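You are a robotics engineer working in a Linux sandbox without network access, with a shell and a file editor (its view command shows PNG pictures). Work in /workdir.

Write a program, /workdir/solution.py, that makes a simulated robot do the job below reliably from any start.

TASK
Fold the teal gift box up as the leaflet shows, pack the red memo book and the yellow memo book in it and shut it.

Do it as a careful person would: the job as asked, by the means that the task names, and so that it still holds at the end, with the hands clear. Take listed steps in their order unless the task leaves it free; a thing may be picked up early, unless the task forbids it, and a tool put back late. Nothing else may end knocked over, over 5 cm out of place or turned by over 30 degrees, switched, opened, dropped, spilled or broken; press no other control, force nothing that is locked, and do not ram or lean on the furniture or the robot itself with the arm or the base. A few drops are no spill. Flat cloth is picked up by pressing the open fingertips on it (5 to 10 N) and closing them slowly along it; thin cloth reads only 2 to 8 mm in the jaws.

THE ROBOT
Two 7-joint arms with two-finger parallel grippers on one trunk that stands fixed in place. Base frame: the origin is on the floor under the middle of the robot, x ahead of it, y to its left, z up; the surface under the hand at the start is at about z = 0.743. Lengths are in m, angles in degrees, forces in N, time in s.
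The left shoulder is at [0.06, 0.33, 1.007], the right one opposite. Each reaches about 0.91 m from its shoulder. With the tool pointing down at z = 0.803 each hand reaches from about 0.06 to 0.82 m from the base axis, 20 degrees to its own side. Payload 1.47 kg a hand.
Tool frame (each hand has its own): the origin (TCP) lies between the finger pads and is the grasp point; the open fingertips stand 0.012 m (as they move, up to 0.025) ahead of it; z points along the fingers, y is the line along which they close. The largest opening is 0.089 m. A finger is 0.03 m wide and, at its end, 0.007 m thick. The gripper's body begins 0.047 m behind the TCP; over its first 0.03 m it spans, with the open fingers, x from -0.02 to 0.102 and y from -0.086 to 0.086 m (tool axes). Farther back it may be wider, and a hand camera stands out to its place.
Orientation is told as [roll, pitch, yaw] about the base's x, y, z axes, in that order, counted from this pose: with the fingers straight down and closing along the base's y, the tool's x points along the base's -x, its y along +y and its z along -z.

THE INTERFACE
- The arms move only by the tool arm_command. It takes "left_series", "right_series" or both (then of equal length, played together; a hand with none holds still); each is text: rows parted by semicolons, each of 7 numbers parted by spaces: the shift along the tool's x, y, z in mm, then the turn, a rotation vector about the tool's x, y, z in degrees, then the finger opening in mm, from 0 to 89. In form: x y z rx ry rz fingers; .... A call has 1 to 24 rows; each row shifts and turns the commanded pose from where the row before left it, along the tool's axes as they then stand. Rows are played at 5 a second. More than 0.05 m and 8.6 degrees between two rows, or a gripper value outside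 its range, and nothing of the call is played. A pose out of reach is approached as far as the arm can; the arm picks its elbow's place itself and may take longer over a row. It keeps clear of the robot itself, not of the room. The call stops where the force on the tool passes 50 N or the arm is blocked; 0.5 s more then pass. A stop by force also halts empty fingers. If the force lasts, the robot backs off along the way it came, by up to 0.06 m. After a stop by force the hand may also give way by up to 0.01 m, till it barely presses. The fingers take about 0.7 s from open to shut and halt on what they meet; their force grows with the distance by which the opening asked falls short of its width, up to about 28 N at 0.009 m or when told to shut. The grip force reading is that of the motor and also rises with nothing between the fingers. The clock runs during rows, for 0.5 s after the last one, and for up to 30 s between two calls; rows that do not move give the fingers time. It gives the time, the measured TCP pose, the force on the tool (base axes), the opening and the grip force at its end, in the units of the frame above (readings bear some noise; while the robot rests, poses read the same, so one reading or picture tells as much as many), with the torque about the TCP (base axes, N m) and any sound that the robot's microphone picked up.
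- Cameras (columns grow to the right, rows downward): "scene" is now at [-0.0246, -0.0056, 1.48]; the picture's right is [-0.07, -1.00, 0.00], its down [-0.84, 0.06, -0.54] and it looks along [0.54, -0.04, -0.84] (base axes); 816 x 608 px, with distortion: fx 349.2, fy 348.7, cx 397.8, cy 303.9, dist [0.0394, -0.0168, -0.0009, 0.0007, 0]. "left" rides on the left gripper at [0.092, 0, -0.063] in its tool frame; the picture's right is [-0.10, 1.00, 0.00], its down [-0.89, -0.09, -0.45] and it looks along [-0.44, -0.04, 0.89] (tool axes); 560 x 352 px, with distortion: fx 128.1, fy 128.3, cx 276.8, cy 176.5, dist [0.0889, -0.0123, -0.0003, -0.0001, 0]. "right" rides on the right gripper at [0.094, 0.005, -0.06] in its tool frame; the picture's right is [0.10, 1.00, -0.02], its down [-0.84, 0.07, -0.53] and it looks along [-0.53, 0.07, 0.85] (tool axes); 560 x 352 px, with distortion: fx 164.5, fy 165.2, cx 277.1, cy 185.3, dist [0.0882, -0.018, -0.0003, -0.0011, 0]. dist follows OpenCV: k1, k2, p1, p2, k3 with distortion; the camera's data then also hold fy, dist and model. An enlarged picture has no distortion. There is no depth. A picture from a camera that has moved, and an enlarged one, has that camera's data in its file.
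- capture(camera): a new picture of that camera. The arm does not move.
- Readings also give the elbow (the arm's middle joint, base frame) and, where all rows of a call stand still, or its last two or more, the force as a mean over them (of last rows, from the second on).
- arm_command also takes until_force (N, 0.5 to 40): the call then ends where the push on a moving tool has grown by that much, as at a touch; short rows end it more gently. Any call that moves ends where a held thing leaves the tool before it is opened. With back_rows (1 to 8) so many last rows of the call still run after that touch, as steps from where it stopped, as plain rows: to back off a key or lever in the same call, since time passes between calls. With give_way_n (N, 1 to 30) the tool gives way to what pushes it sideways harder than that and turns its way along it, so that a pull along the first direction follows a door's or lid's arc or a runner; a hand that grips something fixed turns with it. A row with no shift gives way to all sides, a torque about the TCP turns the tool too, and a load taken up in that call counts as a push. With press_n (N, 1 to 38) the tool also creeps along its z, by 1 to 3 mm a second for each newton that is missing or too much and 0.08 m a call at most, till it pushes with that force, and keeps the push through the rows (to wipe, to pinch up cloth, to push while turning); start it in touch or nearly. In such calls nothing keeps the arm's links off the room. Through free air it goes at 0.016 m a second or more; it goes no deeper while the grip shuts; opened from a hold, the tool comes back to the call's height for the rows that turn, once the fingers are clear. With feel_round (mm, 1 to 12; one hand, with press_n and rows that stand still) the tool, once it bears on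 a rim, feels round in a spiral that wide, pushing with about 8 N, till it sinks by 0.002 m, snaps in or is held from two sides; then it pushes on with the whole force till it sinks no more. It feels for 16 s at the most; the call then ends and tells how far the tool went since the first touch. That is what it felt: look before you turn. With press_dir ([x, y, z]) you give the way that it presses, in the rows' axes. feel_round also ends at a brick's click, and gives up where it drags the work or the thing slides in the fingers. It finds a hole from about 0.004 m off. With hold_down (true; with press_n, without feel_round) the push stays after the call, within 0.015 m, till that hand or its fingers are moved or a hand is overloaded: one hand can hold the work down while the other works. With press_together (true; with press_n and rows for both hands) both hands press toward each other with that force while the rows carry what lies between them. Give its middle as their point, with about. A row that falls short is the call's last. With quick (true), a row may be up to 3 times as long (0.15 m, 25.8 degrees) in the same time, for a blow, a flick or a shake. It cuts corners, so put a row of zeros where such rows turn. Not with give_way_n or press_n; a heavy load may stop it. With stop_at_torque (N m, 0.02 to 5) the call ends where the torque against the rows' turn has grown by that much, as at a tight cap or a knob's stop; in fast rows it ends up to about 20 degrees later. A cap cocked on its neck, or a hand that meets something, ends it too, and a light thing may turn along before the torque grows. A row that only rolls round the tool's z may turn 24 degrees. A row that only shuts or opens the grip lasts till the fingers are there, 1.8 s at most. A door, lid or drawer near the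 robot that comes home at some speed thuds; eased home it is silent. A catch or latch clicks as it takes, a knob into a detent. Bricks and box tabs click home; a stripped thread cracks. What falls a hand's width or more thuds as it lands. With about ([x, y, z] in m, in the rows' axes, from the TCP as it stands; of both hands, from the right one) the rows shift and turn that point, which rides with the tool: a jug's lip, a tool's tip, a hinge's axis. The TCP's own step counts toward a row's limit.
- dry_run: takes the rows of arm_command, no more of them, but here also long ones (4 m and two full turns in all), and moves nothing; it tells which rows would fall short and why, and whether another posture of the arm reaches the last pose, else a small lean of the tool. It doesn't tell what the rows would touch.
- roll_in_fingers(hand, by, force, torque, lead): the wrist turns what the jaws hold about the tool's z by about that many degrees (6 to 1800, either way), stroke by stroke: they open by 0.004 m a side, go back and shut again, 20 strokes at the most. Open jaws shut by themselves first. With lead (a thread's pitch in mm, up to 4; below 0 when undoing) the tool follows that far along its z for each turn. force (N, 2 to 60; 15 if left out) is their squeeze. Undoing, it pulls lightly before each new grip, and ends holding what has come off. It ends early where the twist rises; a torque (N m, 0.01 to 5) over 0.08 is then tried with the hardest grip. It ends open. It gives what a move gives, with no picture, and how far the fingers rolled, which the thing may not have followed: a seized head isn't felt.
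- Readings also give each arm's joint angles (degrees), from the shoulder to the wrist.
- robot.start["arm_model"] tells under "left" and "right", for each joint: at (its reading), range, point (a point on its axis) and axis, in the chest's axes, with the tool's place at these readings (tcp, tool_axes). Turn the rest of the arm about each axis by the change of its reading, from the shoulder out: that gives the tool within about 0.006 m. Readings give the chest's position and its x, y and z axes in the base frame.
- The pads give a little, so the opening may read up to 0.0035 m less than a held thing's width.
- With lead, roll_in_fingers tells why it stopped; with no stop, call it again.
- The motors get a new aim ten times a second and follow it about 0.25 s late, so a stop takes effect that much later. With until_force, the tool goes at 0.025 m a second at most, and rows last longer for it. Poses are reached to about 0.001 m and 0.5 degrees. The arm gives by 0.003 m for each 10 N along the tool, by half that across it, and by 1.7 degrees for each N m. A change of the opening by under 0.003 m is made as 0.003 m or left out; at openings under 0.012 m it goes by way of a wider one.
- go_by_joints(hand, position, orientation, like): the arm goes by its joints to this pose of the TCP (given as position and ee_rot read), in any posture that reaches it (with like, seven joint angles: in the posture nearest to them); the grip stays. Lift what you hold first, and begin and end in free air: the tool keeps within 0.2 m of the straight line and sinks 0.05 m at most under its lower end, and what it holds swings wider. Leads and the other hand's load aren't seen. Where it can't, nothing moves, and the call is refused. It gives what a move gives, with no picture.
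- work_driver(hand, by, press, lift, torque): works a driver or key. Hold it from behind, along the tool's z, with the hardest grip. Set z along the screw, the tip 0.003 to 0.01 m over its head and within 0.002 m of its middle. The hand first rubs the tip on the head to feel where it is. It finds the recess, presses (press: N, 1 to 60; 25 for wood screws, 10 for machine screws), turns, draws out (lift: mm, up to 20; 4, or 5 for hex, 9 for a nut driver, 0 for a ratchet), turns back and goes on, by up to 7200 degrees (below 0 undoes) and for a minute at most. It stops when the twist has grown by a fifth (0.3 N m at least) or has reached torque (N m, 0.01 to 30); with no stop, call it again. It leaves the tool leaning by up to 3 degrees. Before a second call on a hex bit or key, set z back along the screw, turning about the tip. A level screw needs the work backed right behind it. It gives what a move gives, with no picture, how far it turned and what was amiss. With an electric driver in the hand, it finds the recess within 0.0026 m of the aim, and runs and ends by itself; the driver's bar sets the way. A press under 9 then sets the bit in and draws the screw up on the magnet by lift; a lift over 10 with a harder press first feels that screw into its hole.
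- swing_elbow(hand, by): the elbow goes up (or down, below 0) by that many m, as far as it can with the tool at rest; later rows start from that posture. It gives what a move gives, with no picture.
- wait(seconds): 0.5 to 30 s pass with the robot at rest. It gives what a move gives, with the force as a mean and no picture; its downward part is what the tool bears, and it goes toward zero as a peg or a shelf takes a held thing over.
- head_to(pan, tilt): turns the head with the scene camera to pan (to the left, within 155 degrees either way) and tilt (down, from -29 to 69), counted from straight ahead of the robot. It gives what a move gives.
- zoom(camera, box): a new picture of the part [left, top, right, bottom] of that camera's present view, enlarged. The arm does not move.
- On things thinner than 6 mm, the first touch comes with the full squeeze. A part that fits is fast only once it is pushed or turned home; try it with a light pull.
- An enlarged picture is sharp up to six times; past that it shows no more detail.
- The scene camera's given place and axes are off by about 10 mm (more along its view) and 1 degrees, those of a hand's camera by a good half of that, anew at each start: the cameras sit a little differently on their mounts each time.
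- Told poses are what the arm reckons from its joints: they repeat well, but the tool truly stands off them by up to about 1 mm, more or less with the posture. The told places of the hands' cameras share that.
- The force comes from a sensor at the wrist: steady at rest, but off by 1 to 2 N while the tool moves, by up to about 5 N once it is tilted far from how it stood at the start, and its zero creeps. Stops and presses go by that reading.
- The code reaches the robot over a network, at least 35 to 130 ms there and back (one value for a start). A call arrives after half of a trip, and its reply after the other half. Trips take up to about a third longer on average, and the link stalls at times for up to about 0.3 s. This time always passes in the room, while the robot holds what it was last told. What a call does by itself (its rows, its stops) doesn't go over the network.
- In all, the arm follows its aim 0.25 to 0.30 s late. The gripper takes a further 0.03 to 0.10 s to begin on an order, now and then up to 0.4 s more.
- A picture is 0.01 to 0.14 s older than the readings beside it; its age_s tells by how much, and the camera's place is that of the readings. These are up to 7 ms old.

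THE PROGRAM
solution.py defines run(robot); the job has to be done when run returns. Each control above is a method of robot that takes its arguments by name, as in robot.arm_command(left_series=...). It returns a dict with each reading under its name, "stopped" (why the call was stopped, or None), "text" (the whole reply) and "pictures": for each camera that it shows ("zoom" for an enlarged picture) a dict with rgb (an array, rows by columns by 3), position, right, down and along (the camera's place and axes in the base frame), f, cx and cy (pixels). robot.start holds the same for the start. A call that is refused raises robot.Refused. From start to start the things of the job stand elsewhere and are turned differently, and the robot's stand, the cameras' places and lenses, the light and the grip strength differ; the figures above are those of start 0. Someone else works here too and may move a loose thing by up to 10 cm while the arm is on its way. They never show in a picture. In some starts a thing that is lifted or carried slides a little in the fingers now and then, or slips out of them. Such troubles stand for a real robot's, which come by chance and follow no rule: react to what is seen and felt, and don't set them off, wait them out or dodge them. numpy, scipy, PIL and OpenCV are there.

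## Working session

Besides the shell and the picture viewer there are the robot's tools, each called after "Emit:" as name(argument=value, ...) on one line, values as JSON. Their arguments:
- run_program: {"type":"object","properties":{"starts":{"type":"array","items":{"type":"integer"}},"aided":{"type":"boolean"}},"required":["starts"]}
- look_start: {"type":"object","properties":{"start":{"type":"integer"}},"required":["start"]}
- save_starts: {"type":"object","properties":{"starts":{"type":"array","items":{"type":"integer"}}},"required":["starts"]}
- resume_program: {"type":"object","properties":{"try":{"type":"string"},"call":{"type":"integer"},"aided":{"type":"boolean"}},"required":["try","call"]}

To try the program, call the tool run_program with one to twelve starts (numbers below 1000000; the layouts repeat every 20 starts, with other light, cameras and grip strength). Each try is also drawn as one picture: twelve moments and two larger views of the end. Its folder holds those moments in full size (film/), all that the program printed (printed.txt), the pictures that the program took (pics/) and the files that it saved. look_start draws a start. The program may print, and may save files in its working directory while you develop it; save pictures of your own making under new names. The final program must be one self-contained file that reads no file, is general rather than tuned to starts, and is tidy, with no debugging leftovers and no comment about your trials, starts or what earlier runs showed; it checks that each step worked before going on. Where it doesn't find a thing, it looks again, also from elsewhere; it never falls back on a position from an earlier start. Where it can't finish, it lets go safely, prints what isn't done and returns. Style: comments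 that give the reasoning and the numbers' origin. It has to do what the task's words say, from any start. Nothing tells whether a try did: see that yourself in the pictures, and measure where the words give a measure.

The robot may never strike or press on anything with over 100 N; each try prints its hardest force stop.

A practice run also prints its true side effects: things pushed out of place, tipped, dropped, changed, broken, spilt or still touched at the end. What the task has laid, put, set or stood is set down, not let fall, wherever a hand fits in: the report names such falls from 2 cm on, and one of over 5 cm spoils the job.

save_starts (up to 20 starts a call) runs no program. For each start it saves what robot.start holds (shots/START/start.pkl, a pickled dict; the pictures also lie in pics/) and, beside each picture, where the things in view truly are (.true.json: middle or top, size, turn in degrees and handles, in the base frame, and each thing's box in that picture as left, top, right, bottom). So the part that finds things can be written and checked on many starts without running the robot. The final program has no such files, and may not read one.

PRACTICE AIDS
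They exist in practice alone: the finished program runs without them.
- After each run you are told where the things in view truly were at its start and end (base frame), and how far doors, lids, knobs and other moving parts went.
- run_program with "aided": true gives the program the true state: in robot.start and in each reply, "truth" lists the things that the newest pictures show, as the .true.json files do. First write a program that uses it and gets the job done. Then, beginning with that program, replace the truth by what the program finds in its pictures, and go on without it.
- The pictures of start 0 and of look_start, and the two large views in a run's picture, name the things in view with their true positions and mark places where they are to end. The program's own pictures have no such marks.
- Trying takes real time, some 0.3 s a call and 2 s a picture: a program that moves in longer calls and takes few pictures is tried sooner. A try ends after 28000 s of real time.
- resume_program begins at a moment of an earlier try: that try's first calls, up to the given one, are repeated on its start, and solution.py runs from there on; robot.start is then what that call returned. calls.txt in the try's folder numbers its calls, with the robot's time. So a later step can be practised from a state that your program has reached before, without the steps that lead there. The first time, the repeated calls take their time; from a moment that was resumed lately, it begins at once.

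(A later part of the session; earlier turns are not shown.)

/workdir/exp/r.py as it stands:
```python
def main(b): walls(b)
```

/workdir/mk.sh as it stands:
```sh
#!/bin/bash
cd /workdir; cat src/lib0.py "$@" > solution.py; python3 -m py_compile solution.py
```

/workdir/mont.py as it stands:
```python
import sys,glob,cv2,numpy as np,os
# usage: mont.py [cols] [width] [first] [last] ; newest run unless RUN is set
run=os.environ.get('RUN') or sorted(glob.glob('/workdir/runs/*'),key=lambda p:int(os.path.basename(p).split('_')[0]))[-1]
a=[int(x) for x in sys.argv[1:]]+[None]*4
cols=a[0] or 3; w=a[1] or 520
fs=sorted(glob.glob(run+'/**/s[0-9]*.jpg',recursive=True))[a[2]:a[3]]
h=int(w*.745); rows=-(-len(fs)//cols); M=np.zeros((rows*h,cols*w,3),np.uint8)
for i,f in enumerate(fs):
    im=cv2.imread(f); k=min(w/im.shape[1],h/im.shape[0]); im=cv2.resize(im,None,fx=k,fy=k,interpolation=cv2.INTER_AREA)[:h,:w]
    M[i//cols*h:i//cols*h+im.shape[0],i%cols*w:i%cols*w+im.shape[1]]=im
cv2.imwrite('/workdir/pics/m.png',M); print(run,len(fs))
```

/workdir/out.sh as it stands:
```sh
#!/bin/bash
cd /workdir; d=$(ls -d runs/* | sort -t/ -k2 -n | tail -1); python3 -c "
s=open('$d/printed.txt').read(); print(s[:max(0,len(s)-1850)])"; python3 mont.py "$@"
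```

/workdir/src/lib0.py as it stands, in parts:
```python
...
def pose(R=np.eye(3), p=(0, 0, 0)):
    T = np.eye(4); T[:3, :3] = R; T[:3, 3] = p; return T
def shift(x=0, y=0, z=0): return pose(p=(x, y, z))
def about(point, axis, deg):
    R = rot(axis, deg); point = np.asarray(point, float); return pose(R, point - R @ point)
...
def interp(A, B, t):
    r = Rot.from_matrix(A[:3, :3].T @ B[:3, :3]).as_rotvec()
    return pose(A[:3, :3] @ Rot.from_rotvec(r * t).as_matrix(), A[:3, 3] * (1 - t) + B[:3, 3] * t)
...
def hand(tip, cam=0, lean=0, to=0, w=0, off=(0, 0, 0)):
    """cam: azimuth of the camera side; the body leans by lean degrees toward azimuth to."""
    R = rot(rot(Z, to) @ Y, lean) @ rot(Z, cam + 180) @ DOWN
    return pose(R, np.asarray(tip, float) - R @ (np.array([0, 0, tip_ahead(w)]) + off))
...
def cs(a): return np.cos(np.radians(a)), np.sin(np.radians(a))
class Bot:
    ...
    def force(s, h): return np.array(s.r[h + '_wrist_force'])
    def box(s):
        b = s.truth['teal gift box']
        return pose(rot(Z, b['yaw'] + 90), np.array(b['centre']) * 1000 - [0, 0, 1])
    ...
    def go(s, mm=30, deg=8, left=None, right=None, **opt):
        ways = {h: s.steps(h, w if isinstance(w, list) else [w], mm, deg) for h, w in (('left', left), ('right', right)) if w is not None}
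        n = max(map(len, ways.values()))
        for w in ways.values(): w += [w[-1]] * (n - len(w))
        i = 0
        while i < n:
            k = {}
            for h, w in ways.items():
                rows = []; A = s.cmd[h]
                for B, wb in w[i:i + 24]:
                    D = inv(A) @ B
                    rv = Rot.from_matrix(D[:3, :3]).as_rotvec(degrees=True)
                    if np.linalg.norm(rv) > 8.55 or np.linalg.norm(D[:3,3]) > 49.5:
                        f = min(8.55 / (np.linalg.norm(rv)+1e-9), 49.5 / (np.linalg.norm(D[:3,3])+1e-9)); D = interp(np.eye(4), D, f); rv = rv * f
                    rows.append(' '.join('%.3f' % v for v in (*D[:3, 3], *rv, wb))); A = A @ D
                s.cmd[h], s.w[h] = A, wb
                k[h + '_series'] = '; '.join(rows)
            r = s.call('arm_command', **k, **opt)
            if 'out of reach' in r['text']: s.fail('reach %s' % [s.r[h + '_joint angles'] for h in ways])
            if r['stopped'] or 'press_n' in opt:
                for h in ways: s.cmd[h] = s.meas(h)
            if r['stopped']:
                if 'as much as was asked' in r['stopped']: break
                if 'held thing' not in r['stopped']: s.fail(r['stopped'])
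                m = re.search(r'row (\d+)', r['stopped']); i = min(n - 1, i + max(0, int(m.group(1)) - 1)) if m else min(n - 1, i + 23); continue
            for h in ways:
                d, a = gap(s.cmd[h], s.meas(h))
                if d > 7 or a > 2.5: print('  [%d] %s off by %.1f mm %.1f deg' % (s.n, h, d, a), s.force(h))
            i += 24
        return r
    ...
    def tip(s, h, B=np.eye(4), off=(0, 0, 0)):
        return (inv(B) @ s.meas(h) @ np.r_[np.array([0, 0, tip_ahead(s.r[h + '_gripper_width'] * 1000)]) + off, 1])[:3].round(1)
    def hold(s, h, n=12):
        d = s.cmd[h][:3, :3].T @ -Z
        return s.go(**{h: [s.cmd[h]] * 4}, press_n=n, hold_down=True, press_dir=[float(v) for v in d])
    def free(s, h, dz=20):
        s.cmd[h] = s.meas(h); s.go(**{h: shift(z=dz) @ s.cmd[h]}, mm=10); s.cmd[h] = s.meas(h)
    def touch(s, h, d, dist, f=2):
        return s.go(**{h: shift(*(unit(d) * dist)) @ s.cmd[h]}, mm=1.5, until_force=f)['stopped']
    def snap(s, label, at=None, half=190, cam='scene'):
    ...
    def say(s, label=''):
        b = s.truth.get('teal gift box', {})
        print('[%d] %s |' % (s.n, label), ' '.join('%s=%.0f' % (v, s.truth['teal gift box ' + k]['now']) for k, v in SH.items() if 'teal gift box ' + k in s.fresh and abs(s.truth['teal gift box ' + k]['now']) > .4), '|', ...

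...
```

```bash
cd /workdir && python3 - <<'EOF'
s=open('src/lib0.py').read()
old="""                    rows.append(' '.join('%.3f' % v for v in (*D[:3, 3], *rv, wb))); A = A @ D"""
new="""                    rv = rv.round(1); D = pose(Rot.from_rotvec(rv, degrees=True).as_matrix(), D[:3, 3].round(1))
                    rows.append(' '.join('%.1f' % v for v in (*D[:3, 3], *rv, wb))); A = A @ D"""
assert old in s
open('src/lib0.py','w').write(s.replace(old,new))
EOF
cat > exp/e6.py <<'EOF'
def main(b):
    B = b.box()
    H = lambda z, u=15, v=0: B @ hand([u, v, z], cam=90, lean=45, to=-90, w=50)
    b.go(right=(H(150), 50), left=(B @ hand([-120, 30, 150]), 0))
    b.go(right=H(22))
    b.touch('right', -Z, 25); b.hold('right', 30)
    ang = lambda: b.truth['teal gift box front wall']['now']
    for name, cam, off, follow, ov in (('x', 0, (15, 0, 0), 0, 4), ('xback', 0, (15, 0, 0), -1, 4), ('xfollow', 0, (15, 0, 0), 1, 4)):
        v = 30; B = b.box()
        L = lambda u, z, lean=0: (B @ hand([u, v, z], cam=cam, off=off, lean=lean, to=0), 0)
        b.go(left=[shift(z=15) @ b.cmd['left'], L(-116, 15), L(-116, 5)])
        b.touch('left', -Z, 15); z0 = b.tip('left', B, off)[2]; print(name, v, 'z0', z0, b.force('left'))
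        b.go(left=[L(-114, z0 - 1), L(-110.3 + ov, z0 - 1)], mm=2)
        r = 56.7 - ov
        for a in (0, 3, 6, 8, 10, 11, 12, 13, 14, 16, 18, 21, 25):
            b.go(left=L(-53.6 - r * cs(a)[0], z0 + r * cs(a)[1], follow * a), mm=2); f = b.force('left') @ B[:3, :3]; p = b.tip('left', B, off)
            print(' %d: %.1f F %.1f %.1f p %.1f %.1f rel %.1f' % (a, ang(), f[0], f[2], p[0], p[2] - z0, p[2] - z0 - 56.7 * cs(ang())[1]))
            if ang() < a - 5: break
        b.go(left=[L(-110.3 + ov, 4), L(-115, 4)], mm=6); print('rest', ang())
EOF
./mk.sh exp/e6.py
```

```text
(no output)
```

Emit:
run_program(starts=[12], aided=true)

```text
start 12: the program ran to its end; ended at 58 s after 46 calls; force stops 0; side effects: gift box is still touched; picture: runs/019_start12/film.png
truly, at the start (base frame, m): teal gift box middle [0.437, 0.099, 0.736], turned -86.0 degrees; red memo book middle [0.435, -0.299, 0.753], turned -137.0 degrees; teal gift box inside top [0.441, 0.099, 0.737], turned -86.0 degrees; yellow memo book middle [0.467, -0.211, 0.753], turned -166.0 degrees; stock board middle [0.452, -0.254, 0.74], turned -19.0 degrees; teal gift box left outer wall middle [0.428, 0.208, 0.736], turned to -0.0 degrees (shut 90.0, open 0.0); teal gift box left wall top middle [0.426, 0.239, 0.736], turned to 0.0 degrees (shut 90.0, open 0.0); teal gift box left back ear middle [0.509, 0.206, 0.736], turned to 0.0 degrees (shut 90.0, open 0.0); teal gift box left front ear middle [0.349, 0.194, 0.736], turned to -0.0 degrees (shut 90.0, open 0.0); teal gift box back wall middle [0.518, 0.105, 0.736], turned to -0.0 degrees (shut 90.0, open 0.0); teal gift box front wall middle [0.355, 0.093, 0.736], turned to 0.0 degrees (shut 90.0, open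 0.0); teal gift box left inner wall middle [0.424, 0.269, 0.736], turned to 0.0 degrees (shut 90.0, open 0.0); teal gift box left lid wing middle [0.594, 0.204, 0.736], turned to 0.0 degrees (shut 90.0, open 0.0); teal gift box right outer wall middle [0.445, -0.01, 0.736], turned to -0.0 degrees (shut 90.0, open 0.0); teal gift box lid middle [0.599, 0.111, 0.736], turned to -0.0 degrees (shut 90.0, open 0.0); teal gift box right back ear middle [0.524, 0.003, 0.736], turned to 0.0 degrees (shut 90.0, open 0.0)
truly, at the end (base frame, m): teal gift box middle [0.444, 0.102, 0.736], turned -88.0 degrees; red memo book middle [0.435, -0.299, 0.753], turned -137.0 degrees; teal gift box inside top [0.448, 0.102, 0.737], turned -88.0 degrees; yellow memo book middle [0.467, -0.211, 0.753], turned -166.0 degrees; teal gift box front wall middle [0.363, 0.099, 0.741], turned to 9.6 degrees (shut 90.0, open 0.0); teal gift box back wall middle [0.526, 0.104, 0.736], turned to 0.0 degrees (shut 90.0, open 0.0); teal gift box left front ear middle [0.361, 0.201, 0.741], turned to 0.0 degrees (shut 90.0, open 0.0); teal gift box right outer wall middle [0.448, -0.008, 0.736], turned to 0.2 degrees (shut 90.0, open 0.0); teal gift box right back ear middle [0.528, 0.003, 0.736], turned to 0.1 degrees (shut 90.0, open 0.0); teal gift box left outer wall middle [0.44, 0.211, 0.736], turned to 0.0 degrees (shut 90.0, open 0.0); teal gift box right front ear middle [0.368, -0.003, 0.741], turned to 0.0 degrees (shut 90.0, open 0.0); teal gift box right wall top middle [0.449, -0.039, 0.736], turned to 0.1 degrees (shut 90.0, open 0.0); teal gift box left back ear middle [0.521, 0.206, 0.736], turned to 0.0 degrees (shut 90.0, open 0.0); teal gift box lid middle [0.607, 0.107,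 0.736], turned to -0.0 degrees (shut 90.0, open 0.0); teal gift box left wall top middle [0.439, 0.242, 0.736], turned to -0.0 degrees (shut 90.0, open 0.0); teal gift box right inner wall middle [0.45, -0.069, 0.737], turned to 0.0 degrees (shut 90.0, open 0.0)
truly, parts that move: teal gift box left outer wall turns from 90 (shut) to 0 (open) degrees: -0 at the start, -0 to -0 on the way, 0 at the end; teal gift box left wall top turns from 90 (shut) to 0 (open) degrees: 0 at the start, 0 to 0 on the way, -0 at the end; teal gift box left back ear turns from 90 (shut) to 0 (open) degrees: 0 at the start, 0 to 0 on the way, 0 at the end; teal gift box left front ear turns from 90 (shut) to 0 (open) degrees: -0 at the start, -0 to -0 on the way, 0 at the end; teal gift box back wall turns from 90 (shut) to 0 (open) degrees: -0 at the start, -0 to -0 on the way, 0 at the end; teal gift box front wall turns from 90 (shut) to 0 (open) degrees: 0 at the start, 0 to 26.2 on the way, 9.6 at the end; teal gift box left inner wall turns from 90 (shut) to 0 (open) degrees: 0 at the start, 0 to 0 on the way, 0 at the end; teal gift box left lid wing turns from 90 (shut) to 0 (open) degrees: 0 at the start, 0 to 0 on the way, 0 at the end
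x 30 z0 0.3 [-0.4 -0.3  0. ]
 0: 0.0 F -8.1 3.8 p -110.0 -0.3 rel -0.3
 3: 0.6 F -6.4 -0.1 p -109.0 0.4 rel -0.2
 6: 3.2 F -6.1 -0.3 p -108.9 3.1 rel -0.1
 8: 0.9 F -0.6 -0.3 p -104.9 7.0 rel 6.1
rest 0.9
xback 30 z0 0.3 [-0.4  0.  -0.1]
 0: 0.6 F -8.8 4.1 p -110.1 -0.2 rel -0.8
 3: 2.0 F -7.6 2.4 p -109.4 1.2 rel -0.8
 6: 4.1 F -6.8 0.0 p -108.9 3.2 rel -0.9
 8: 5.8 F -7.1 0.0 p -108.4 4.9 rel -0.8
 10: 7.1 F -6.6 -0.2 p -108.0 6.3 rel -0.7
 11: 8.8 F -5.0 -0.5 p -108.0 8.0 rel -0.7
 12: 9.5 F -5.6 -0.6 p -107.8 8.8 rel -0.6
 13: 9.7 F -6.9 0.0 p -107.7 8.9 rel -0.7
 14: 11.1 F -6.5 -0.6 p -107.5 10.3 rel -0.6
 16: 13.1 F -6.7 -0.5 p -107.0 12.2 rel -0.7
 18: 15.3 F -6.9 -0.2 p -106.6 14.2 rel -0.8
 21: 17.6 F -6.4 -0.3 p -105.8 16.5 rel -0.6
 25: 22.3 F -6.7 -0.3 p -104.1 20.4 rel -1.1
rest 7.1
xfollow 30 z0 0.3 [0.  0.  0.1]
 0: 7.1 F -8.4 3.3 p -110.0 -0.1 rel -7.1
 3: 8.2 F -4.9 -0.1 p -109.3 0.9 rel -7.2
 6: 11.1 F -5.8 0.2 p -109.2 3.8 rel -7.1
 8: 12.5 F -6.8 0.6 p -109.3 5.6 rel -6.7
 10: 14.5 F -5.8 0.2 p -108.9 7.5 rel -6.7
 11: 15.3 F -5.7 0.9 p -109.1 8.4 rel -6.6
 12: 16.6 F -5.6 0.4 p -108.7 9.9 rel -6.3
 13: 16.9 F -7.5 1.3 p -108.7 10.1 rel -6.4
 14: 18.1 F -5.5 0.3 p -108.6 11.3 rel -6.3
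 16: 19.5 F -7.3 0.6 p -108.4 12.8 rel -6.1
 18: 20.7 F -6.7 1.0 p -108.0 14.2 rel -5.8
 21: 23.0 F -6.4 0.6 p -107.2 17.1 rel -5.1
 25: 26.2 F -7.5 1.6 p -106.3 20.2 rel -4.8
rest 9.6
```

```bash
cd /workdir && cat > exp/e6.py <<'EOF'
def main(b):
    rng = np.random.default_rng(1)
    B = b.box()
    H = lambda z, u=15, v=10: B @ hand([u, v, z], cam=90, lean=45, to=-90, w=50)
    b.go(right=(H(150), 50), left=(B @ hand([-120, 30, 150]), 0))
    b.go(right=H(22))
    b.touch('right', -Z, 25); b.hold('right', 36)
    ang = lambda: b.truth['teal gift box front wall']['now']
    modes = {'x': dict(cam=0, off=(15, 0, 0)),
             'xl3': dict(cam=0, off=(15, 0, 0), lean=3, to=0),
             'xl8': dict(cam=0, off=(15, 0, 0), lean=8, to=0),
             'xl15': dict(cam=0, off=(15, 0, 0), lean=15, to=0),
             'y': dict(cam=-90, off=(0, -4.6, 0))}
    v = 28
    for name, m in modes.items():
        B = b.box()
        L = lambda u, z: (B @ hand([u, v, z], **m), 0)
        b.go(left=[shift(z=15) @ b.cmd['left'], L(-116, 15), L(-116, 5)])
        b.touch('left', -Z, 15); z0 = b.tip('left', B, m['off'])[2]; out = []
        for ov in (2.5, 2.5, 3.5, 3.5, 3.5, 4.5, 4.5, 4.5, 5.5, 5.5):
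            B = b.box()
            b.go(left=[L(-115, 4), L(-115, z0 - 1.2), L(-110.3 + ov, z0 - 1.2)], mm=2.5); f1 = b.force('left') @ B[:3, :3]; a0 = ang()
            r = 56.7 - ov
            b.go(left=[L(-53.6 - r * cs(a)[0], z0 + r * cs(a)[1]) for a in (6, 12)], mm=2); a = ang()
            out.append('%.0fN:%.1f>%.0f' % (-f1[0], a0, a))
            b.go(left=[L(-110.3 + ov, z0 - 1), L(-115, 0), L(-115, 5), L(-106, 5), L(-106, 0), L(-106, 5)], mm=6)
        print(name, z0, *out)
EOF
./mk.sh exp/e6.py
```

```text
(no output)
```

Emit:
run_program(starts=[12], aided=true)

```text
start 12: the program ran to its end; ended at 386 s after 164 calls; force stops 0; side effects: gift box is still touched; picture: runs/020_start12/film.png
truly, at the start (base frame, m): teal gift box middle [0.437, 0.099, 0.736], turned -86.0 degrees; red memo book middle [0.435, -0.299, 0.753], turned -137.0 degrees; teal gift box inside top [0.441, 0.099, 0.737], turned -86.0 degrees; yellow memo book middle [0.467, -0.211, 0.753], turned -166.0 degrees; stock board middle [0.452, -0.254, 0.74], turned -19.0 degrees; teal gift box left outer wall middle [0.428, 0.208, 0.736], turned to -0.0 degrees (shut 90.0, open 0.0); teal gift box left wall top middle [0.426, 0.239, 0.736], turned to 0.0 degrees (shut 90.0, open 0.0); teal gift box left back ear middle [0.509, 0.206, 0.736], turned to 0.0 degrees (shut 90.0, open 0.0); teal gift box left front ear middle [0.349, 0.194, 0.736], turned to -0.0 degrees (shut 90.0, open 0.0); teal gift box back wall middle [0.518, 0.105, 0.736], turned to -0.0 degrees (shut 90.0, open 0.0); teal gift box front wall middle [0.355, 0.093, 0.736], turned to 0.0 degrees (shut 90.0, open 0.0); teal gift box left inner wall middle [0.424, 0.269,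 0.736], turned to 0.0 degrees (shut 90.0, open 0.0); teal gift box left lid wing middle [0.594, 0.204, 0.736], turned to 0.0 degrees (shut 90.0, open 0.0); teal gift box right outer wall middle [0.445, -0.01, 0.736], turned to -0.0 degrees (shut 90.0, open 0.0); teal gift box lid middle [0.599, 0.111, 0.736], turned to -0.0 degrees (shut 90.0, open 0.0); teal gift box right back ear middle [0.524, 0.003, 0.736], turned to 0.0 degrees (shut 90.0, open 0.0)
truly, at the end (base frame, m): teal gift box middle [0.445, 0.104, 0.736], turned -88.0 degrees; red memo book middle [0.435, -0.299, 0.753], turned -137.0 degrees; teal gift box inside top [0.449, 0.105, 0.737], turned -88.0 degrees; yellow memo book middle [0.467, -0.211, 0.753], turned -166.0 degrees; teal gift box front wall middle [0.364, 0.102, 0.736], turned to 0.0 degrees (shut 90.0, open 0.0); teal gift box back wall middle [0.527, 0.107, 0.736], turned to 0.0 degrees (shut 90.0, open 0.0); teal gift box left front ear middle [0.362, 0.204, 0.736], turned to 0.0 degrees (shut 90.0, open 0.0); teal gift box right outer wall middle [0.449, -0.005, 0.736], turned to 0.1 degrees (shut 90.0, open 0.0); teal gift box left outer wall middle [0.442, 0.214, 0.736], turned to 0.0 degrees (shut 90.0, open 0.0); teal gift box right back ear middle [0.529, 0.005, 0.736], turned to 0.1 degrees (shut 90.0, open 0.0); teal gift box left back ear middle [0.522, 0.209, 0.736], turned to 0.0 degrees (shut 90.0, open 0.0); teal gift box right front ear middle [0.368, 0.0, 0.736], turned to 0.0 degrees (shut 90.0, open 0.0); teal gift box right wall top middle [0.45, -0.036, 0.736], turned to 0.1 degrees (shut 90.0, open 0.0); teal gift box left wall top middle [0.441, 0.245, 0.736], turned to -0.0 degrees (shut 90.0, open 0.0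); teal gift box lid middle [0.608, 0.11, 0.736], turned to -0.0 degrees (shut 90.0, open 0.0); teal gift box right inner wall middle [0.451, -0.066, 0.736], turned to 0.0 degrees (shut 90.0, open 0.0)
truly, parts that move: teal gift box left outer wall turns from 90 (shut) to 0 (open) degrees: -0 at the start, -0 to -0 on the way, 0 at the end; teal gift box left wall top turns from 90 (shut) to 0 (open) degrees: 0 at the start, 0 to 0 on the way, -0 at the end; teal gift box left back ear turns from 90 (shut) to 0 (open) degrees: 0 at the start, 0 to 0 on the way, 0 at the end; teal gift box left front ear turns from 90 (shut) to 0 (open) degrees: -0 at the start, -0 to -0 on the way, 0 at the end; teal gift box back wall turns from 90 (shut) to 0 (open) degrees: -0 at the start, -0 to -0 on the way, 0 at the end; teal gift box front wall turns from 90 (shut) to 0 (open) degrees: 0 at the start, 0 to 9.3 on the way, 0 at the end; teal gift box left inner wall turns from 90 (shut) to 0 (open) degrees: 0 at the start, 0 to 0 on the way, 0 at the end; teal gift box left lid wing turns from 90 (shut) to 0 (open) degrees: 0 at the start, 0 to 0 on the way, 0 at the end
x 0.2 8N:0.0>1 6N:0.0>1 9N:0.0>0 10N:0.0>1 9N:0.0>1 11N:0.0>8 11N:0.0>1 10N:0.0>1 13N:0.0>1 14N:0.0>1
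xl3 0.2 9N:0.0>9 10N:0.0>9 11N:0.0>8 11N:0.0>0 11N:0.0>0 13N:0.0>8 14N:0.0>8 11N:0.0>8 16N:0.0>8 13N:0.0>8
xl8 0.2 7N:-0.0>0 7N:0.0>0 9N:-0.0>0 9N:0.0>0 7N:0.0>0 12N:0.0>0 13N:0.0>0 12N:0.0>1 14N:0.0>8 14N:0.0>9
xl15 0.2 8N:-0.0>0 6N:-0.0>0 9N:-0.0>0 9N:-0.0>0 9N:-0.0>0 9N:-0.0>0 9N:-0.0>0 9N:-0.0>0 10N:-0.0>0 11N:-0.0>0
y 0.3 5N:-0.0>0 6N:-0.0>0 6N:-0.0>0 5N:-0.0>0 5N:-0.0>0 5N:-0.0>0 5N:-0.0>0 5N:-0.0>0 5N:-0.0>0 6N:-0.0>0
```

```bash
cd /workdir && cat > exp/e6.py <<'EOF'
def main(b):
    B = b.box()
    H = lambda z, u=15, v=10: B @ hand([u, v, z], cam=90, lean=45, to=-90, w=50)
    b.go(right=(H(150), 50), left=(B @ hand([-120, 30, 150]), 0))
    b.go(right=H(22))
    b.touch('right', -Z, 25); b.hold('right', 36)
    ang = lambda: b.truth['teal gift box front wall']['now']
    v = 22
    for lean in (0, 2):
        m = dict(cam=0, off=(15, 0, 0), lean=lean, to=0)
        B = b.box()
        L = lambda u, z: (B @ hand([u, v, z], **m), 0)
        b.go(left=[shift(z=15) @ b.cmd['left'], L(-116, 15), L(-116, 5)])
        b.touch('left', -Z, 15); z0 = b.tip('left', B, m['off'])[2]
        for ov, two in ((5, 1), (7, 0), (7, 1), (9, 0)):
            out = []
            for k in range(8):
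                B = b.box()
                way = [L(-114, 4), L(-114, z0 - .9), L(-110.3 + ov, z0 - .9)]
                if two: b.go(left=way + [L(-110.3 + ov, 7), L(-114, 7)], mm=2.5)
                b.go(left=way, mm=2.5); a0 = ang()
                r = 56.7 - ov
                b.go(left=[L(-53.6 - r * cs(a)[0], z0 + r * cs(a)[1]) for a in (6, 13)], mm=2); a = ang(); f1 = b.force('left') @ B[:3, :3]
                out.append('%.1f>%.0f(%.0f,%.1f)' % (a0, a, -f1[0], f1[2]))
                b.go(left=[L(-115, 9), L(-115, 15), L(-106, 15), L(-106, 0), L(-106, 5)], mm=6)
            print(lean, ov, two, *out)
EOF
./mk.sh exp/e6.py
```

```text
(no output)
```

Emit:
run_program(starts=[12], aided=true)

```text
start 12: the program ran to its end; ended at 621 s after 232 calls; force stops 0; side effects: gift box is still touched; picture: runs/021_start12/film.png
truly, at the start (base frame, m): teal gift box middle [0.437, 0.099, 0.736], turned -86.0 degrees; red memo book middle [0.435, -0.299, 0.753], turned -137.0 degrees; teal gift box inside top [0.441, 0.099, 0.737], turned -86.0 degrees; yellow memo book middle [0.467, -0.211, 0.753], turned -166.0 degrees; stock board middle [0.452, -0.254, 0.74], turned -19.0 degrees; teal gift box left outer wall middle [0.428, 0.208, 0.736], turned to -0.0 degrees (shut 90.0, open 0.0); teal gift box left wall top middle [0.426, 0.239, 0.736], turned to 0.0 degrees (shut 90.0, open 0.0); teal gift box left back ear middle [0.509, 0.206, 0.736], turned to 0.0 degrees (shut 90.0, open 0.0); teal gift box left front ear middle [0.349, 0.194, 0.736], turned to -0.0 degrees (shut 90.0, open 0.0); teal gift box back wall middle [0.518, 0.105, 0.736], turned to -0.0 degrees (shut 90.0, open 0.0); teal gift box front wall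 middle [0.355, 0.093, 0.736], turned to 0.0 degrees (shut 90.0, open 0.0); teal gift box left inner wall middle [0.424, 0.269, 0.736], turned to 0.0 degrees (shut 90.0, open 0.0); teal gift box left lid wing middle [0.594, 0.204, 0.736], turned to 0.0 degrees (shut 90.0, open 0.0); teal gift box right outer wall middle [0.445, -0.01, 0.736], turned to -0.0 degrees (shut 90.0, open 0.0); teal gift box lid middle [0.599, 0.111, 0.736], turned to -0.0 degrees (shut 90.0, open 0.0); teal gift box right back ear middle [0.524, 0.003, 0.736], turned to 0.0 degrees (shut 90.0, open 0.0)
truly, at the end (base frame, m): teal gift box middle [0.456, 0.106, 0.736], turned -94.0 degrees; red memo book middle [0.435, -0.299, 0.753], turned -137.0 degrees; teal gift box inside top [0.46, 0.106, 0.737], turned -94.0 degrees; yellow memo book middle [0.467, -0.211, 0.753], turned -166.0 degrees; teal gift box front wall middle [0.375, 0.112, 0.736], turned to 0.0 degrees (shut 90.0, open 0.0); teal gift box back wall middle [0.538, 0.1, 0.736], turned to 0.0 degrees (shut 90.0, open 0.0); teal gift box left front ear middle [0.384, 0.214, 0.736], turned to 0.1 degrees (shut 90.0, open 0.0); teal gift box right outer wall middle [0.448, -0.003, 0.736], turned to 0.5 degrees (shut 90.0, open 0.0); teal gift box left outer wall middle [0.465, 0.215, 0.736], turned to 0.1 degrees (shut 90.0, open 0.0); teal gift box right back ear middle [0.528, -0.002, 0.736], turned to 0.5 degrees (shut 90.0, open 0.0); teal gift box right front ear middle [0.368, 0.011, 0.736], turned to 0.1 degrees (shut 90.0, open 0.0); teal gift box left back ear middle [0.544, 0.201, 0.736], turned to 0.1 degrees (shut 90.0, open 0.0); teal gift box right wall top middle [0.445, -0.034, 0.737], turned to 0.1 degrees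 (shut 90.0, open 0.0); teal gift box left wall top middle [0.467, 0.246, 0.736], turned to -0.1 degrees (shut 90.0, open 0.0); teal gift box lid middle [0.619, 0.093, 0.736], turned to -0.0 degrees (shut 90.0, open 0.0); teal gift box right inner wall middle [0.443, -0.064, 0.737], turned to 0.1 degrees (shut 90.0, open 0.0)
truly, parts that move: teal gift box left outer wall turns from 90 (shut) to 0 (open) degrees: -0 at the start, -0 to 0.1 on the way, 0.1 at the end; teal gift box left wall top turns from 90 (shut) to 0 (open) degrees: 0 at the start, -0.1 to 0 on the way, -0.1 at the end; teal gift box left back ear turns from 90 (shut) to 0 (open) degrees: 0 at the start, 0 to 0.1 on the way, 0.1 at the end; teal gift box left front ear turns from 90 (shut) to 0 (open) degrees: -0 at the start, -0 to 0.1 on the way, 0.1 at the end; teal gift box back wall turns from 90 (shut) to 0 (open) degrees: -0 at the start, -0 to -0 on the way, 0 at the end; teal gift box front wall turns from 90 (shut) to 0 (open) degrees: 0 at the start, 0 to 10.5 on the way, 0 at the end; teal gift box left inner wall turns from 90 (shut) to 0 (open) degrees: 0 at the start, 0 to 0 on the way, 0 at the end; teal gift box left lid wing turns from 90 (shut) to 0 (open) degrees: 0 at the start, 0 to 0 on the way, 0 at the end
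0.0>7(15,0.5) -0.0>7(15,0.7) -0.0>7(15,0.5) -0.0>7(15,0.4) -0.0>1(0,-0.4) -0.0>7(15,0.4)
2 5 1 0.7>9(10,0.3) 0.6>10(9,0.0) 0.6>10(9,0.2) 0.6>10(9,0.4) 0.9>10(9,-0.1) 0.5>10(9,-0.1) 0.9>10(9,0.0) 0.5>9(9,0.2)
  [154] left off by 7.5 mm 1.3 deg [-12.1  -1.8   0.6]
  [157] left off by 7.7 mm 1.2 deg [-12.5  -3.3   0.8]
  [160] left off by 7.5 mm 1.3 deg [-11.9  -1.7   0.7]
  [163] left off by 8.0 mm 1.2 deg [-11.6  -1.7   0.3]
  [166] left off by 7.6 mm 1.3 deg [-11.8  -2.    0.4]
  [168] left off by 7.1 mm 0.9 deg [-14.6  -1.4  10.2]
  [169] left off by 8.2 mm 1.2 deg [-12.3  -2.1   0.8]
  [171] left off by 7.2 mm 0.9 deg [-14.5   0.7  10.7]
  [172] left off by 7.8 mm 1.2 deg [-11.8  -1.7   0.6]
  [175] left off by 8.1 mm 1.2 deg [-12.1  -2.1   0.4]
2 7 0 -0.0>8(12,0.6) 0.0>8(12,0.8) 0.0>8(12,0.7) 0.0>7(11,0.3) 0.0>8(12,0.4) 0.0>8(12,0.8) 0.0>8(12,0.6) 0.0>8(12,0.4)
  [178] left off by 7.1 mm 0.9 deg [-14.2   0.3  10.7]
  [179] left off by 7.8 mm 1.2 deg [-12.   -2.1   0.9]
  [183] left off by 8.0 mm 1.2 deg [-12.1  -2.1   0.4]
  [187] left off by 7.6 mm 1.2 deg [-12.   -2.    0.7]
  [191] left off by 8.0 mm 1.2 deg [-12.   -2.1   0.5]
  [195] left off by 8.2 mm 1.2 deg [-12.2  -2.1   0.6]
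  [199] left off by 8.3 mm 1.2 deg [-11.7  -2.3   0.6]
  [203] left off by 7.7 mm 1.1 deg [-12.   -2.1   0.4]
  [207] left off by 7.9 mm 1.2 deg [-12.1  -2.2   0.5]
2 7 1 0.5>9(12,0.9) 0.6>8(12,0.4) 0.5>9(12,0.7) 0.5>8(12,0.5) 0.6>8(12,0.6) 0.6>8(12,0.6) 0.6>8(12,0.4) 0.6>8(12,0.5)
  [209] left off by 8.6 mm 1.1 deg [-18.6  -1.8  12.3]
  [210] left off by 9.7 mm 1.5 deg [-15.6  -2.3   0.8]
  [212] left off by 9.4 mm 1.3 deg [-20.1   0.5  14.3]
  [213] left off by 10.3 mm 1.5 deg [-15.3  -2.4   1. ]
  [215] left off by 9.3 mm 1.1 deg [-18.2   0.3  12.8]
  [216] left off by 10.0 mm 1.5 deg [-15.1  -2.4   1. ]
  [218] left off by 9.1 mm 1.1 deg [-18.2   0.4  12.9]
  [219] left off by 10.1 mm 1.5 deg [-15.8  -2.1   1.4]
  [221] left off by 8.9 mm 1.1 deg [-18.4   0.1  13.1]
  [222] left off by 10.0 mm 1.5 deg [-15.4  -2.7   1. ]
  [224] left off by 8.9 mm 1.1 deg [-18.1   0.3  12.9]
  [225] left off by 10.3 mm 1.5 deg [-15.2  -2.6   0.7]
  [227] left off by 8.7 mm 1.1 deg [-18.2   0.5  13. ]
  [228] left off by 10.2 mm 1.5 deg [-15.3  -2.1   0.8]
  [230] left off by 8.7 mm 1.1 deg [-18.3   0.2  12.8]
  [231] left off by 10.3 mm 1.5 deg [-15.6  -2.6   0.8]
2 9 0 -0.0>6(15,0.8) -0.0>7(15,1.0) 0.0>7(15,1.0) 0.0>7(16,1.4) -0.0>7(15,1.0) -0.0>6(15,0.7) -0.0>7(15,0.8) 0.0>6(15,0.8)
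```

```bash
cd /workdir
sed -i 's/if d > 7 or a > 2.5/if d > 12 or a > 3/' src/lib0.py
python3 - <<'EOF'
import pickle, numpy as np
s=pickle.load(open('shots/12/start.pkl','rb'))
m=s['arm_model']
for h in m:
    print(h)
    if isinstance(m[h],dict):
        for k,v in m[h].items(): print(' ',k,v)
    else: print(m[h])
EOF
ls pics | head -50
```

```text
left
  at [49.72, -13.51, -22.44, 120.57, -5.35, 72.08, -150.55]
  range [[-175.0, 175.0], [-116.0, 118.0], [-175.0, 175.0], [-3.0, 181.0], [-175.0, 175.0], [-95.0, 178.0], [-175.0, 175.0]]
  point [[0.06, 0.33, 0.0], [0.06, 0.33, 0.0], [0.0158, 0.3822, 0.2849], [0.0616, 0.3592, 0.2962], [0.3694, 0.1933, 0.2639], [0.3694, 0.1933, 0.2639], [0.4354, 0.1559, 0.1668]]
  axis [[0.0, 0.0, -1.0], [0.7629, 0.6465, 0.0], [0.151, -0.1782, -0.9723], [0.4652, 0.8807, -0.0892], [-0.8278, 0.4685, 0.3087], [0.4924, 0.8704, -0.0005], [0.0011, -0.0001, 1.0]]
  slides [False, False, False, False, False, False, False]
  tcp [0.4353, 0.1559, 0.017]
  tool_axes [[-1.0, 0.0009, 0.0011], [0.0009, 1.0, 0.0001], [-0.0011, 0.0001, -1.0]]
right
  at [118.04, -45.02, -84.89, 100.83, -45.01, 85.91, -140.67]
  range [[-175.0, 175.0], [-116.0, 118.0], [-175.0, 175.0], [-3.0, 181.0], [-175.0, 175.0], [-95.0, 178.0], [-175.0, 175.0]]
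  point [[0.06, -0.33, 0.0], [0.06, -0.33, 0.0], [0.1574, -0.5129, 0.2071], [0.202, -0.4854, 0.2104], [0.5041, -0.3089, 0.2408], [0.5041, -0.3089, 0.2408], [0.563, -0.2608, 0.1438]]
  axis [[0.0, 0.0, 1.0], [-0.8826, -0.4702, 0.0], [0.3326, -0.6243, 0.7069], [-0.4096, 0.5795, 0.7045], [0.7718, 0.6318, -0.071], [-0.6335, 0.7737, -0.0012], [0.001, -0.0007, -1.0]]
  slides [False, False, False, False, False, False, False]
  tcp [0.5631, -0.2609, -0.006]
  tool_axes [[-1.0, 0.0003, -0.001], [0.0003, 1.0, -0.0007], [0.001, -0.0007, -1.0]]
all.png
m.png
rect.png
top.png
```

```bash
cd /workdir && cat > exp/s1.py <<'EOF'
def up(b, h, dz): return shift(z=dz) @ b.cmd[h]
def ang(b, k): return b.truth['teal gift box ' + k]['now']
def hold_at(b, h, u, v, s, n=36, lean=55, w=70, high=60):
    B = b.box(); H = lambda z: (B @ hand([u, v, z], cam=-90 * s, lean=lean, to=90 * s, w=w, off=(-15, 0, 0)), w)
    b.go(**{h: [H(high), H(8)]}); b.touch(h, -Z, 15); b.hold(h, n)
def front(b):
    B = b.box(); off = (15, 0, 0)
    L = lambda u, z: (B @ hand([u, 25, z], cam=0, off=off, lean=2), 0)
    b.go(left=L(-120, 150))
    hold_at(b, 'right', 12, -38, -1, high=150)
    b.go(left=L(-117, 6)); b.touch('left', -Z, 25); z0 = b.tip('left', B, off)[2]
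    def P(a):
        c, s = cs(a)
        if a > 90: return L(-53.6 - 45 * c - s, 1 + 45 * s - c)
        return L(-53.6 - 56.7 * c + np.interp(a, [0, 20, 45], [6.5, 6.5, 0]), z0 - .9 + 46 * s)
    b.go(left=[L(-115, z0 - .9), P(0)], mm=2.5); print(z0, b.tip('left', B, off), b.force('left'))
    b.go(left=[P(a) for a in range(0, 25, 2)], mm=4); b.say('24')
    b.go(left=[P(a) for a in range(24, 90, 5)], mm=6); b.say('89')
    for top in (110, 130, 145, 155):
        b.go(left=[P(a) for a in range(60, top + 1, 5)], mm=6); f = b.force('left') @ B[:3, :3]; p = b.tip('left', b.box(), off); a1 = ang(b, 'front wall')
        b.go(left=[P(a) for a in range(top, 45, -10)], mm=12); print(top, a1, f.round(1), 'M', round(f[2] * (p[0] + 53.6) - f[0] * p[2]), 'rest', ang(b, 'front wall'))
        if ang(b, 'front wall') > 87: break
    b.snap('front')
    b.go(left=up(b, 'left', 50))
def back(b):
    B = b.box(); off = (-15, 0, 0)
    n = np.array([.944, .331, 0])
    W = lambda p: B @ hand(p, cam=19.3, off=off, lean=2, to=199)
    e = np.array([203, 92.5, 0])
    b.go(left=[W([-60, 120, 100]), W([100, 120, 100]), W(e + 7 * n + 40 * Z), W(e + 7 * n + 6 * Z)])
    b.touch('left', -Z, 25); z0 = b.tip('left', B, off)[2]
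    def Q(a):
        c, s = cs(a); p = e - n * 5; r = p[0] - 53.6
        return W([53.6 + r * c, p[1], z0 - .9 + r * s])
    b.go(left=[W(e + 5 * n + (z0 - .9) * Z), Q(0)], mm=2.5); print(b.tip('left', B, off), b.force('left'))
    for a0, a1 in ((0, 6), (6, 14), (14, 30)):
        b.go(left=[Q(a) for a in range(a0, a1 + 1, 1)], mm=3); b.say('back %d' % a1)
    b.snap('back')
    b.go(left=shift(*(B[:3, :3] @ n * 10)) @ b.cmd['left']); b.go(left=shift(y=80) @ b.cmd['left']); b.say('rel')
    b.free('right'); hold_at(b, 'right', 0, -160, -1, w=80, high=20)
    B = b.box()
    def K(a, v=88):
        c, s = cs(a)
        return B @ about([53.6, 0, 0], -Y, a) @ pose(p=[175, v, 0])
    T = lambda p: B @ hand(p, cam=-90, lean=60, to=90)
    b.snap('held')
EOF
echo 'def main(b): front(b); back(b)' > exp/r.py; ./mk.sh exp/s1.py exp/r.py
```

```text
(no output)
```

Emit:
run_program(starts=[12], aided=true)

```text
start 12: the program ran to its end; ended at 79 s after 34 calls; force stops 0; side effects: gift box right inner is still touched; memo yellow is still touched; picture: runs/022_start12/film.png
truly, at the start (base frame, m): teal gift box middle [0.437, 0.099, 0.736], turned -86.0 degrees; red memo book middle [0.435, -0.299, 0.753], turned -137.0 degrees; teal gift box inside top [0.441, 0.099, 0.737], turned -86.0 degrees; yellow memo book middle [0.467, -0.211, 0.753], turned -166.0 degrees; stock board middle [0.452, -0.254, 0.74], turned -19.0 degrees; teal gift box left outer wall middle [0.428, 0.208, 0.736], turned to -0.0 degrees (shut 90.0, open 0.0); teal gift box left wall top middle [0.426, 0.239, 0.736], turned to 0.0 degrees (shut 90.0, open 0.0); teal gift box left back ear middle [0.509, 0.206, 0.736], turned to 0.0 degrees (shut 90.0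, open 0.0); teal gift box left front ear middle [0.349, 0.194, 0.736], turned to -0.0 degrees (shut 90.0, open 0.0); teal gift box back wall middle [0.518, 0.105, 0.736], turned to -0.0 degrees (shut 90.0, open 0.0); teal gift box front wall middle [0.355, 0.093, 0.736], turned to 0.0 degrees (shut 90.0, open 0.0); teal gift box left inner wall middle [0.424, 0.269, 0.736], turned to 0.0 degrees (shut 90.0, open 0.0); teal gift box left lid wing middle [0.594, 0.204, 0.736], turned to 0.0 degrees (shut 90.0, open 0.0); teal gift box right outer wall middle [0.445, -0.01, 0.736], turned to -0.0 degrees (shut 90.0, open 0.0); teal gift box lid middle [0.599, 0.111, 0.736], turned to -0.0 degrees (shut 90.0, open 0.0); teal gift box right back ear middle [0.524, 0.003, 0.736], turned to 0.0 degrees (shut 90.0, open 0.0)
truly, at the end (base frame, m): teal gift box middle [0.439, 0.1, 0.736], turned -87.0 degrees; red memo book middle [0.435, -0.299, 0.753], turned -137.0 degrees; teal gift box inside top [0.443, 0.101, 0.737], turned -87.0 degrees; yellow memo book middle [0.467, -0.211, 0.753], turned -166.0 degrees; teal gift box right inner wall middle [0.449, -0.07, 0.736], turned to 0.5 degrees (shut 90.0, open 0.0); teal gift box right wall top middle [0.447, -0.04, 0.736], turned to -0.5 degrees (shut 90.0, open 0.0); teal gift box right outer wall middle [0.445, -0.009, 0.736], turned to -0.0 degrees (shut 90.0, open 0.0); teal gift box right front ear middle [0.365, -0.006, 0.737], turned to 0.0 degrees (shut 90.0, open 0.0); teal gift box right back ear middle [0.525, 0.003, 0.736], turned to 0.0 degrees (shut 90.0, open 0.0); teal gift box left lid wing middle [0.598, 0.203, 0.737], turned to 0.4 degrees (shut 90.0, open 0.0); teal gift box left back ear middle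 [0.514, 0.207, 0.736], turned to 0.1 degrees (shut 90.0, open 0.0); teal gift box right lid wing middle [0.609, 0.016, 0.737], turned to -0.1 degrees (shut 90.0, open 0.0); teal gift box front wall middle [0.358, 0.096, 0.737], turned to 1.0 degrees (shut 90.0, open 0.0); teal gift box back wall middle [0.521, 0.105, 0.736], turned to -0.0 degrees (shut 90.0, open 0.0); stock board middle [0.452, -0.254, 0.74], turned -19.0 degrees; teal gift box tuck flap middle [0.679, 0.114, 0.737], turned to -0.4 degrees (shut 90.0, open 0.0)
truly, parts that move: teal gift box left outer wall turns from 90 (shut) to 0 (open) degrees: -0 at the start, -0 to 0.1 on the way, 0.1 at the end; teal gift box left wall top turns from 90 (shut) to 0 (open) degrees: 0 at the start, 0 to 0 on the way, -0 at the end; teal gift box left back ear turns from 90 (shut) to 0 (open) degrees: 0 at the start, 0 to 0.1 on the way, 0.1 at the end; teal gift box left front ear turns from 90 (shut) to 0 (open) degrees: -0 at the start, -0 to -0 on the way, 0 at the end; teal gift box back wall turns from 90 (shut) to 0 (open) degrees: -0 at the start, -0 to 6.5 on the way, -0 at the end; teal gift box front wall turns from 90 (shut) to 0 (open) degrees: 0 at the start, 0 to 1 on the way, 1 at the end; teal gift box left inner wall turns from 90 (shut) to 0 (open) degrees: 0 at the start, 0 to 0 on the way, -0 at the end; teal gift box left lid wing turns from 90 (shut) to 0 (open) degrees: 0 at the start, 0 to 5.2 on the way, 0.4 at the end
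0.3 [-1.087e+02  2.590e+01  1.000e-01] [-12.   -0.3   8.7]
[8] 24 | F=1 | [0.439, 0.1, 0.736] -87.0 0 FL [-0.5 -0.3 -0.4] FR [-2.4 -6.6 35.7]
[9] 89 | F=1 | [0.439, 0.1, 0.736] -87.0 0 FL [ 0.  -0.3  0.4] FR [-2.2 -6.1 35.6]
110 1.0 [-0.4 -0.5  0.3] M 22 rest 1.0
130 1.0 [-0.3 -0.5  0. ] M 12 rest 1.0
145 1.0 [-0.3 -0.2  0.1] M 12 rest 1.0
155 1.0 [-0.3 -0.1  0.4] M 21 rest 1.0
[18] front | F=1 | [0.44, 0.1, 0.736] -87.0 0 FL [-0.1 -0.4  0. ] FR [-2.3 -5.9 35.5]
[202.6  92.6   0.5] [ 5.9  2.6 -0.2]
[23] back 6 | F=1 B=3 LID=5 LW=3 | [0.44, 0.1, 0.736] -87.0 0 FL [5.7 2.7 0.3] FR [-2.6 -5.7 35.5]
[24] back 14 | F=1 B=6 LID=10 LW=5 | [0.44, 0.1, 0.736] -87.0 0 FL [4.9 2.7 0.7] FR [-2.4 -5.7 35.6]
[25] back 30 | F=1 LID=1 | [0.44, 0.1, 0.736] -87.0 0 FL [-0.6  0.   0. ] FR [-2.1 -5.4 35.4]
[26] back | F=1 LID=1 | [0.44, 0.1, 0.736] -87.0 0 FL [-0.6  0.   0. ] FR [-2.1 -5.4 35.4]
[28] rel | F=1 LID=1 | [0.44, 0.1, 0.736] -87.0 0 FL [-0.8 -0.1 -0.1] FR [-1.9 -5.2 35.2]
[34] held | F=1 RT=-0 RI=0 | [0.439, 0.1, 0.736] -87.0 0 FL [ 0.  -0.1 -0.1] FR [-1.7 -3.9 34.8]
```

```bash
cd /workdir && ./out.sh 3 560
```

```text
/workdir/runs/022_start12 3
```

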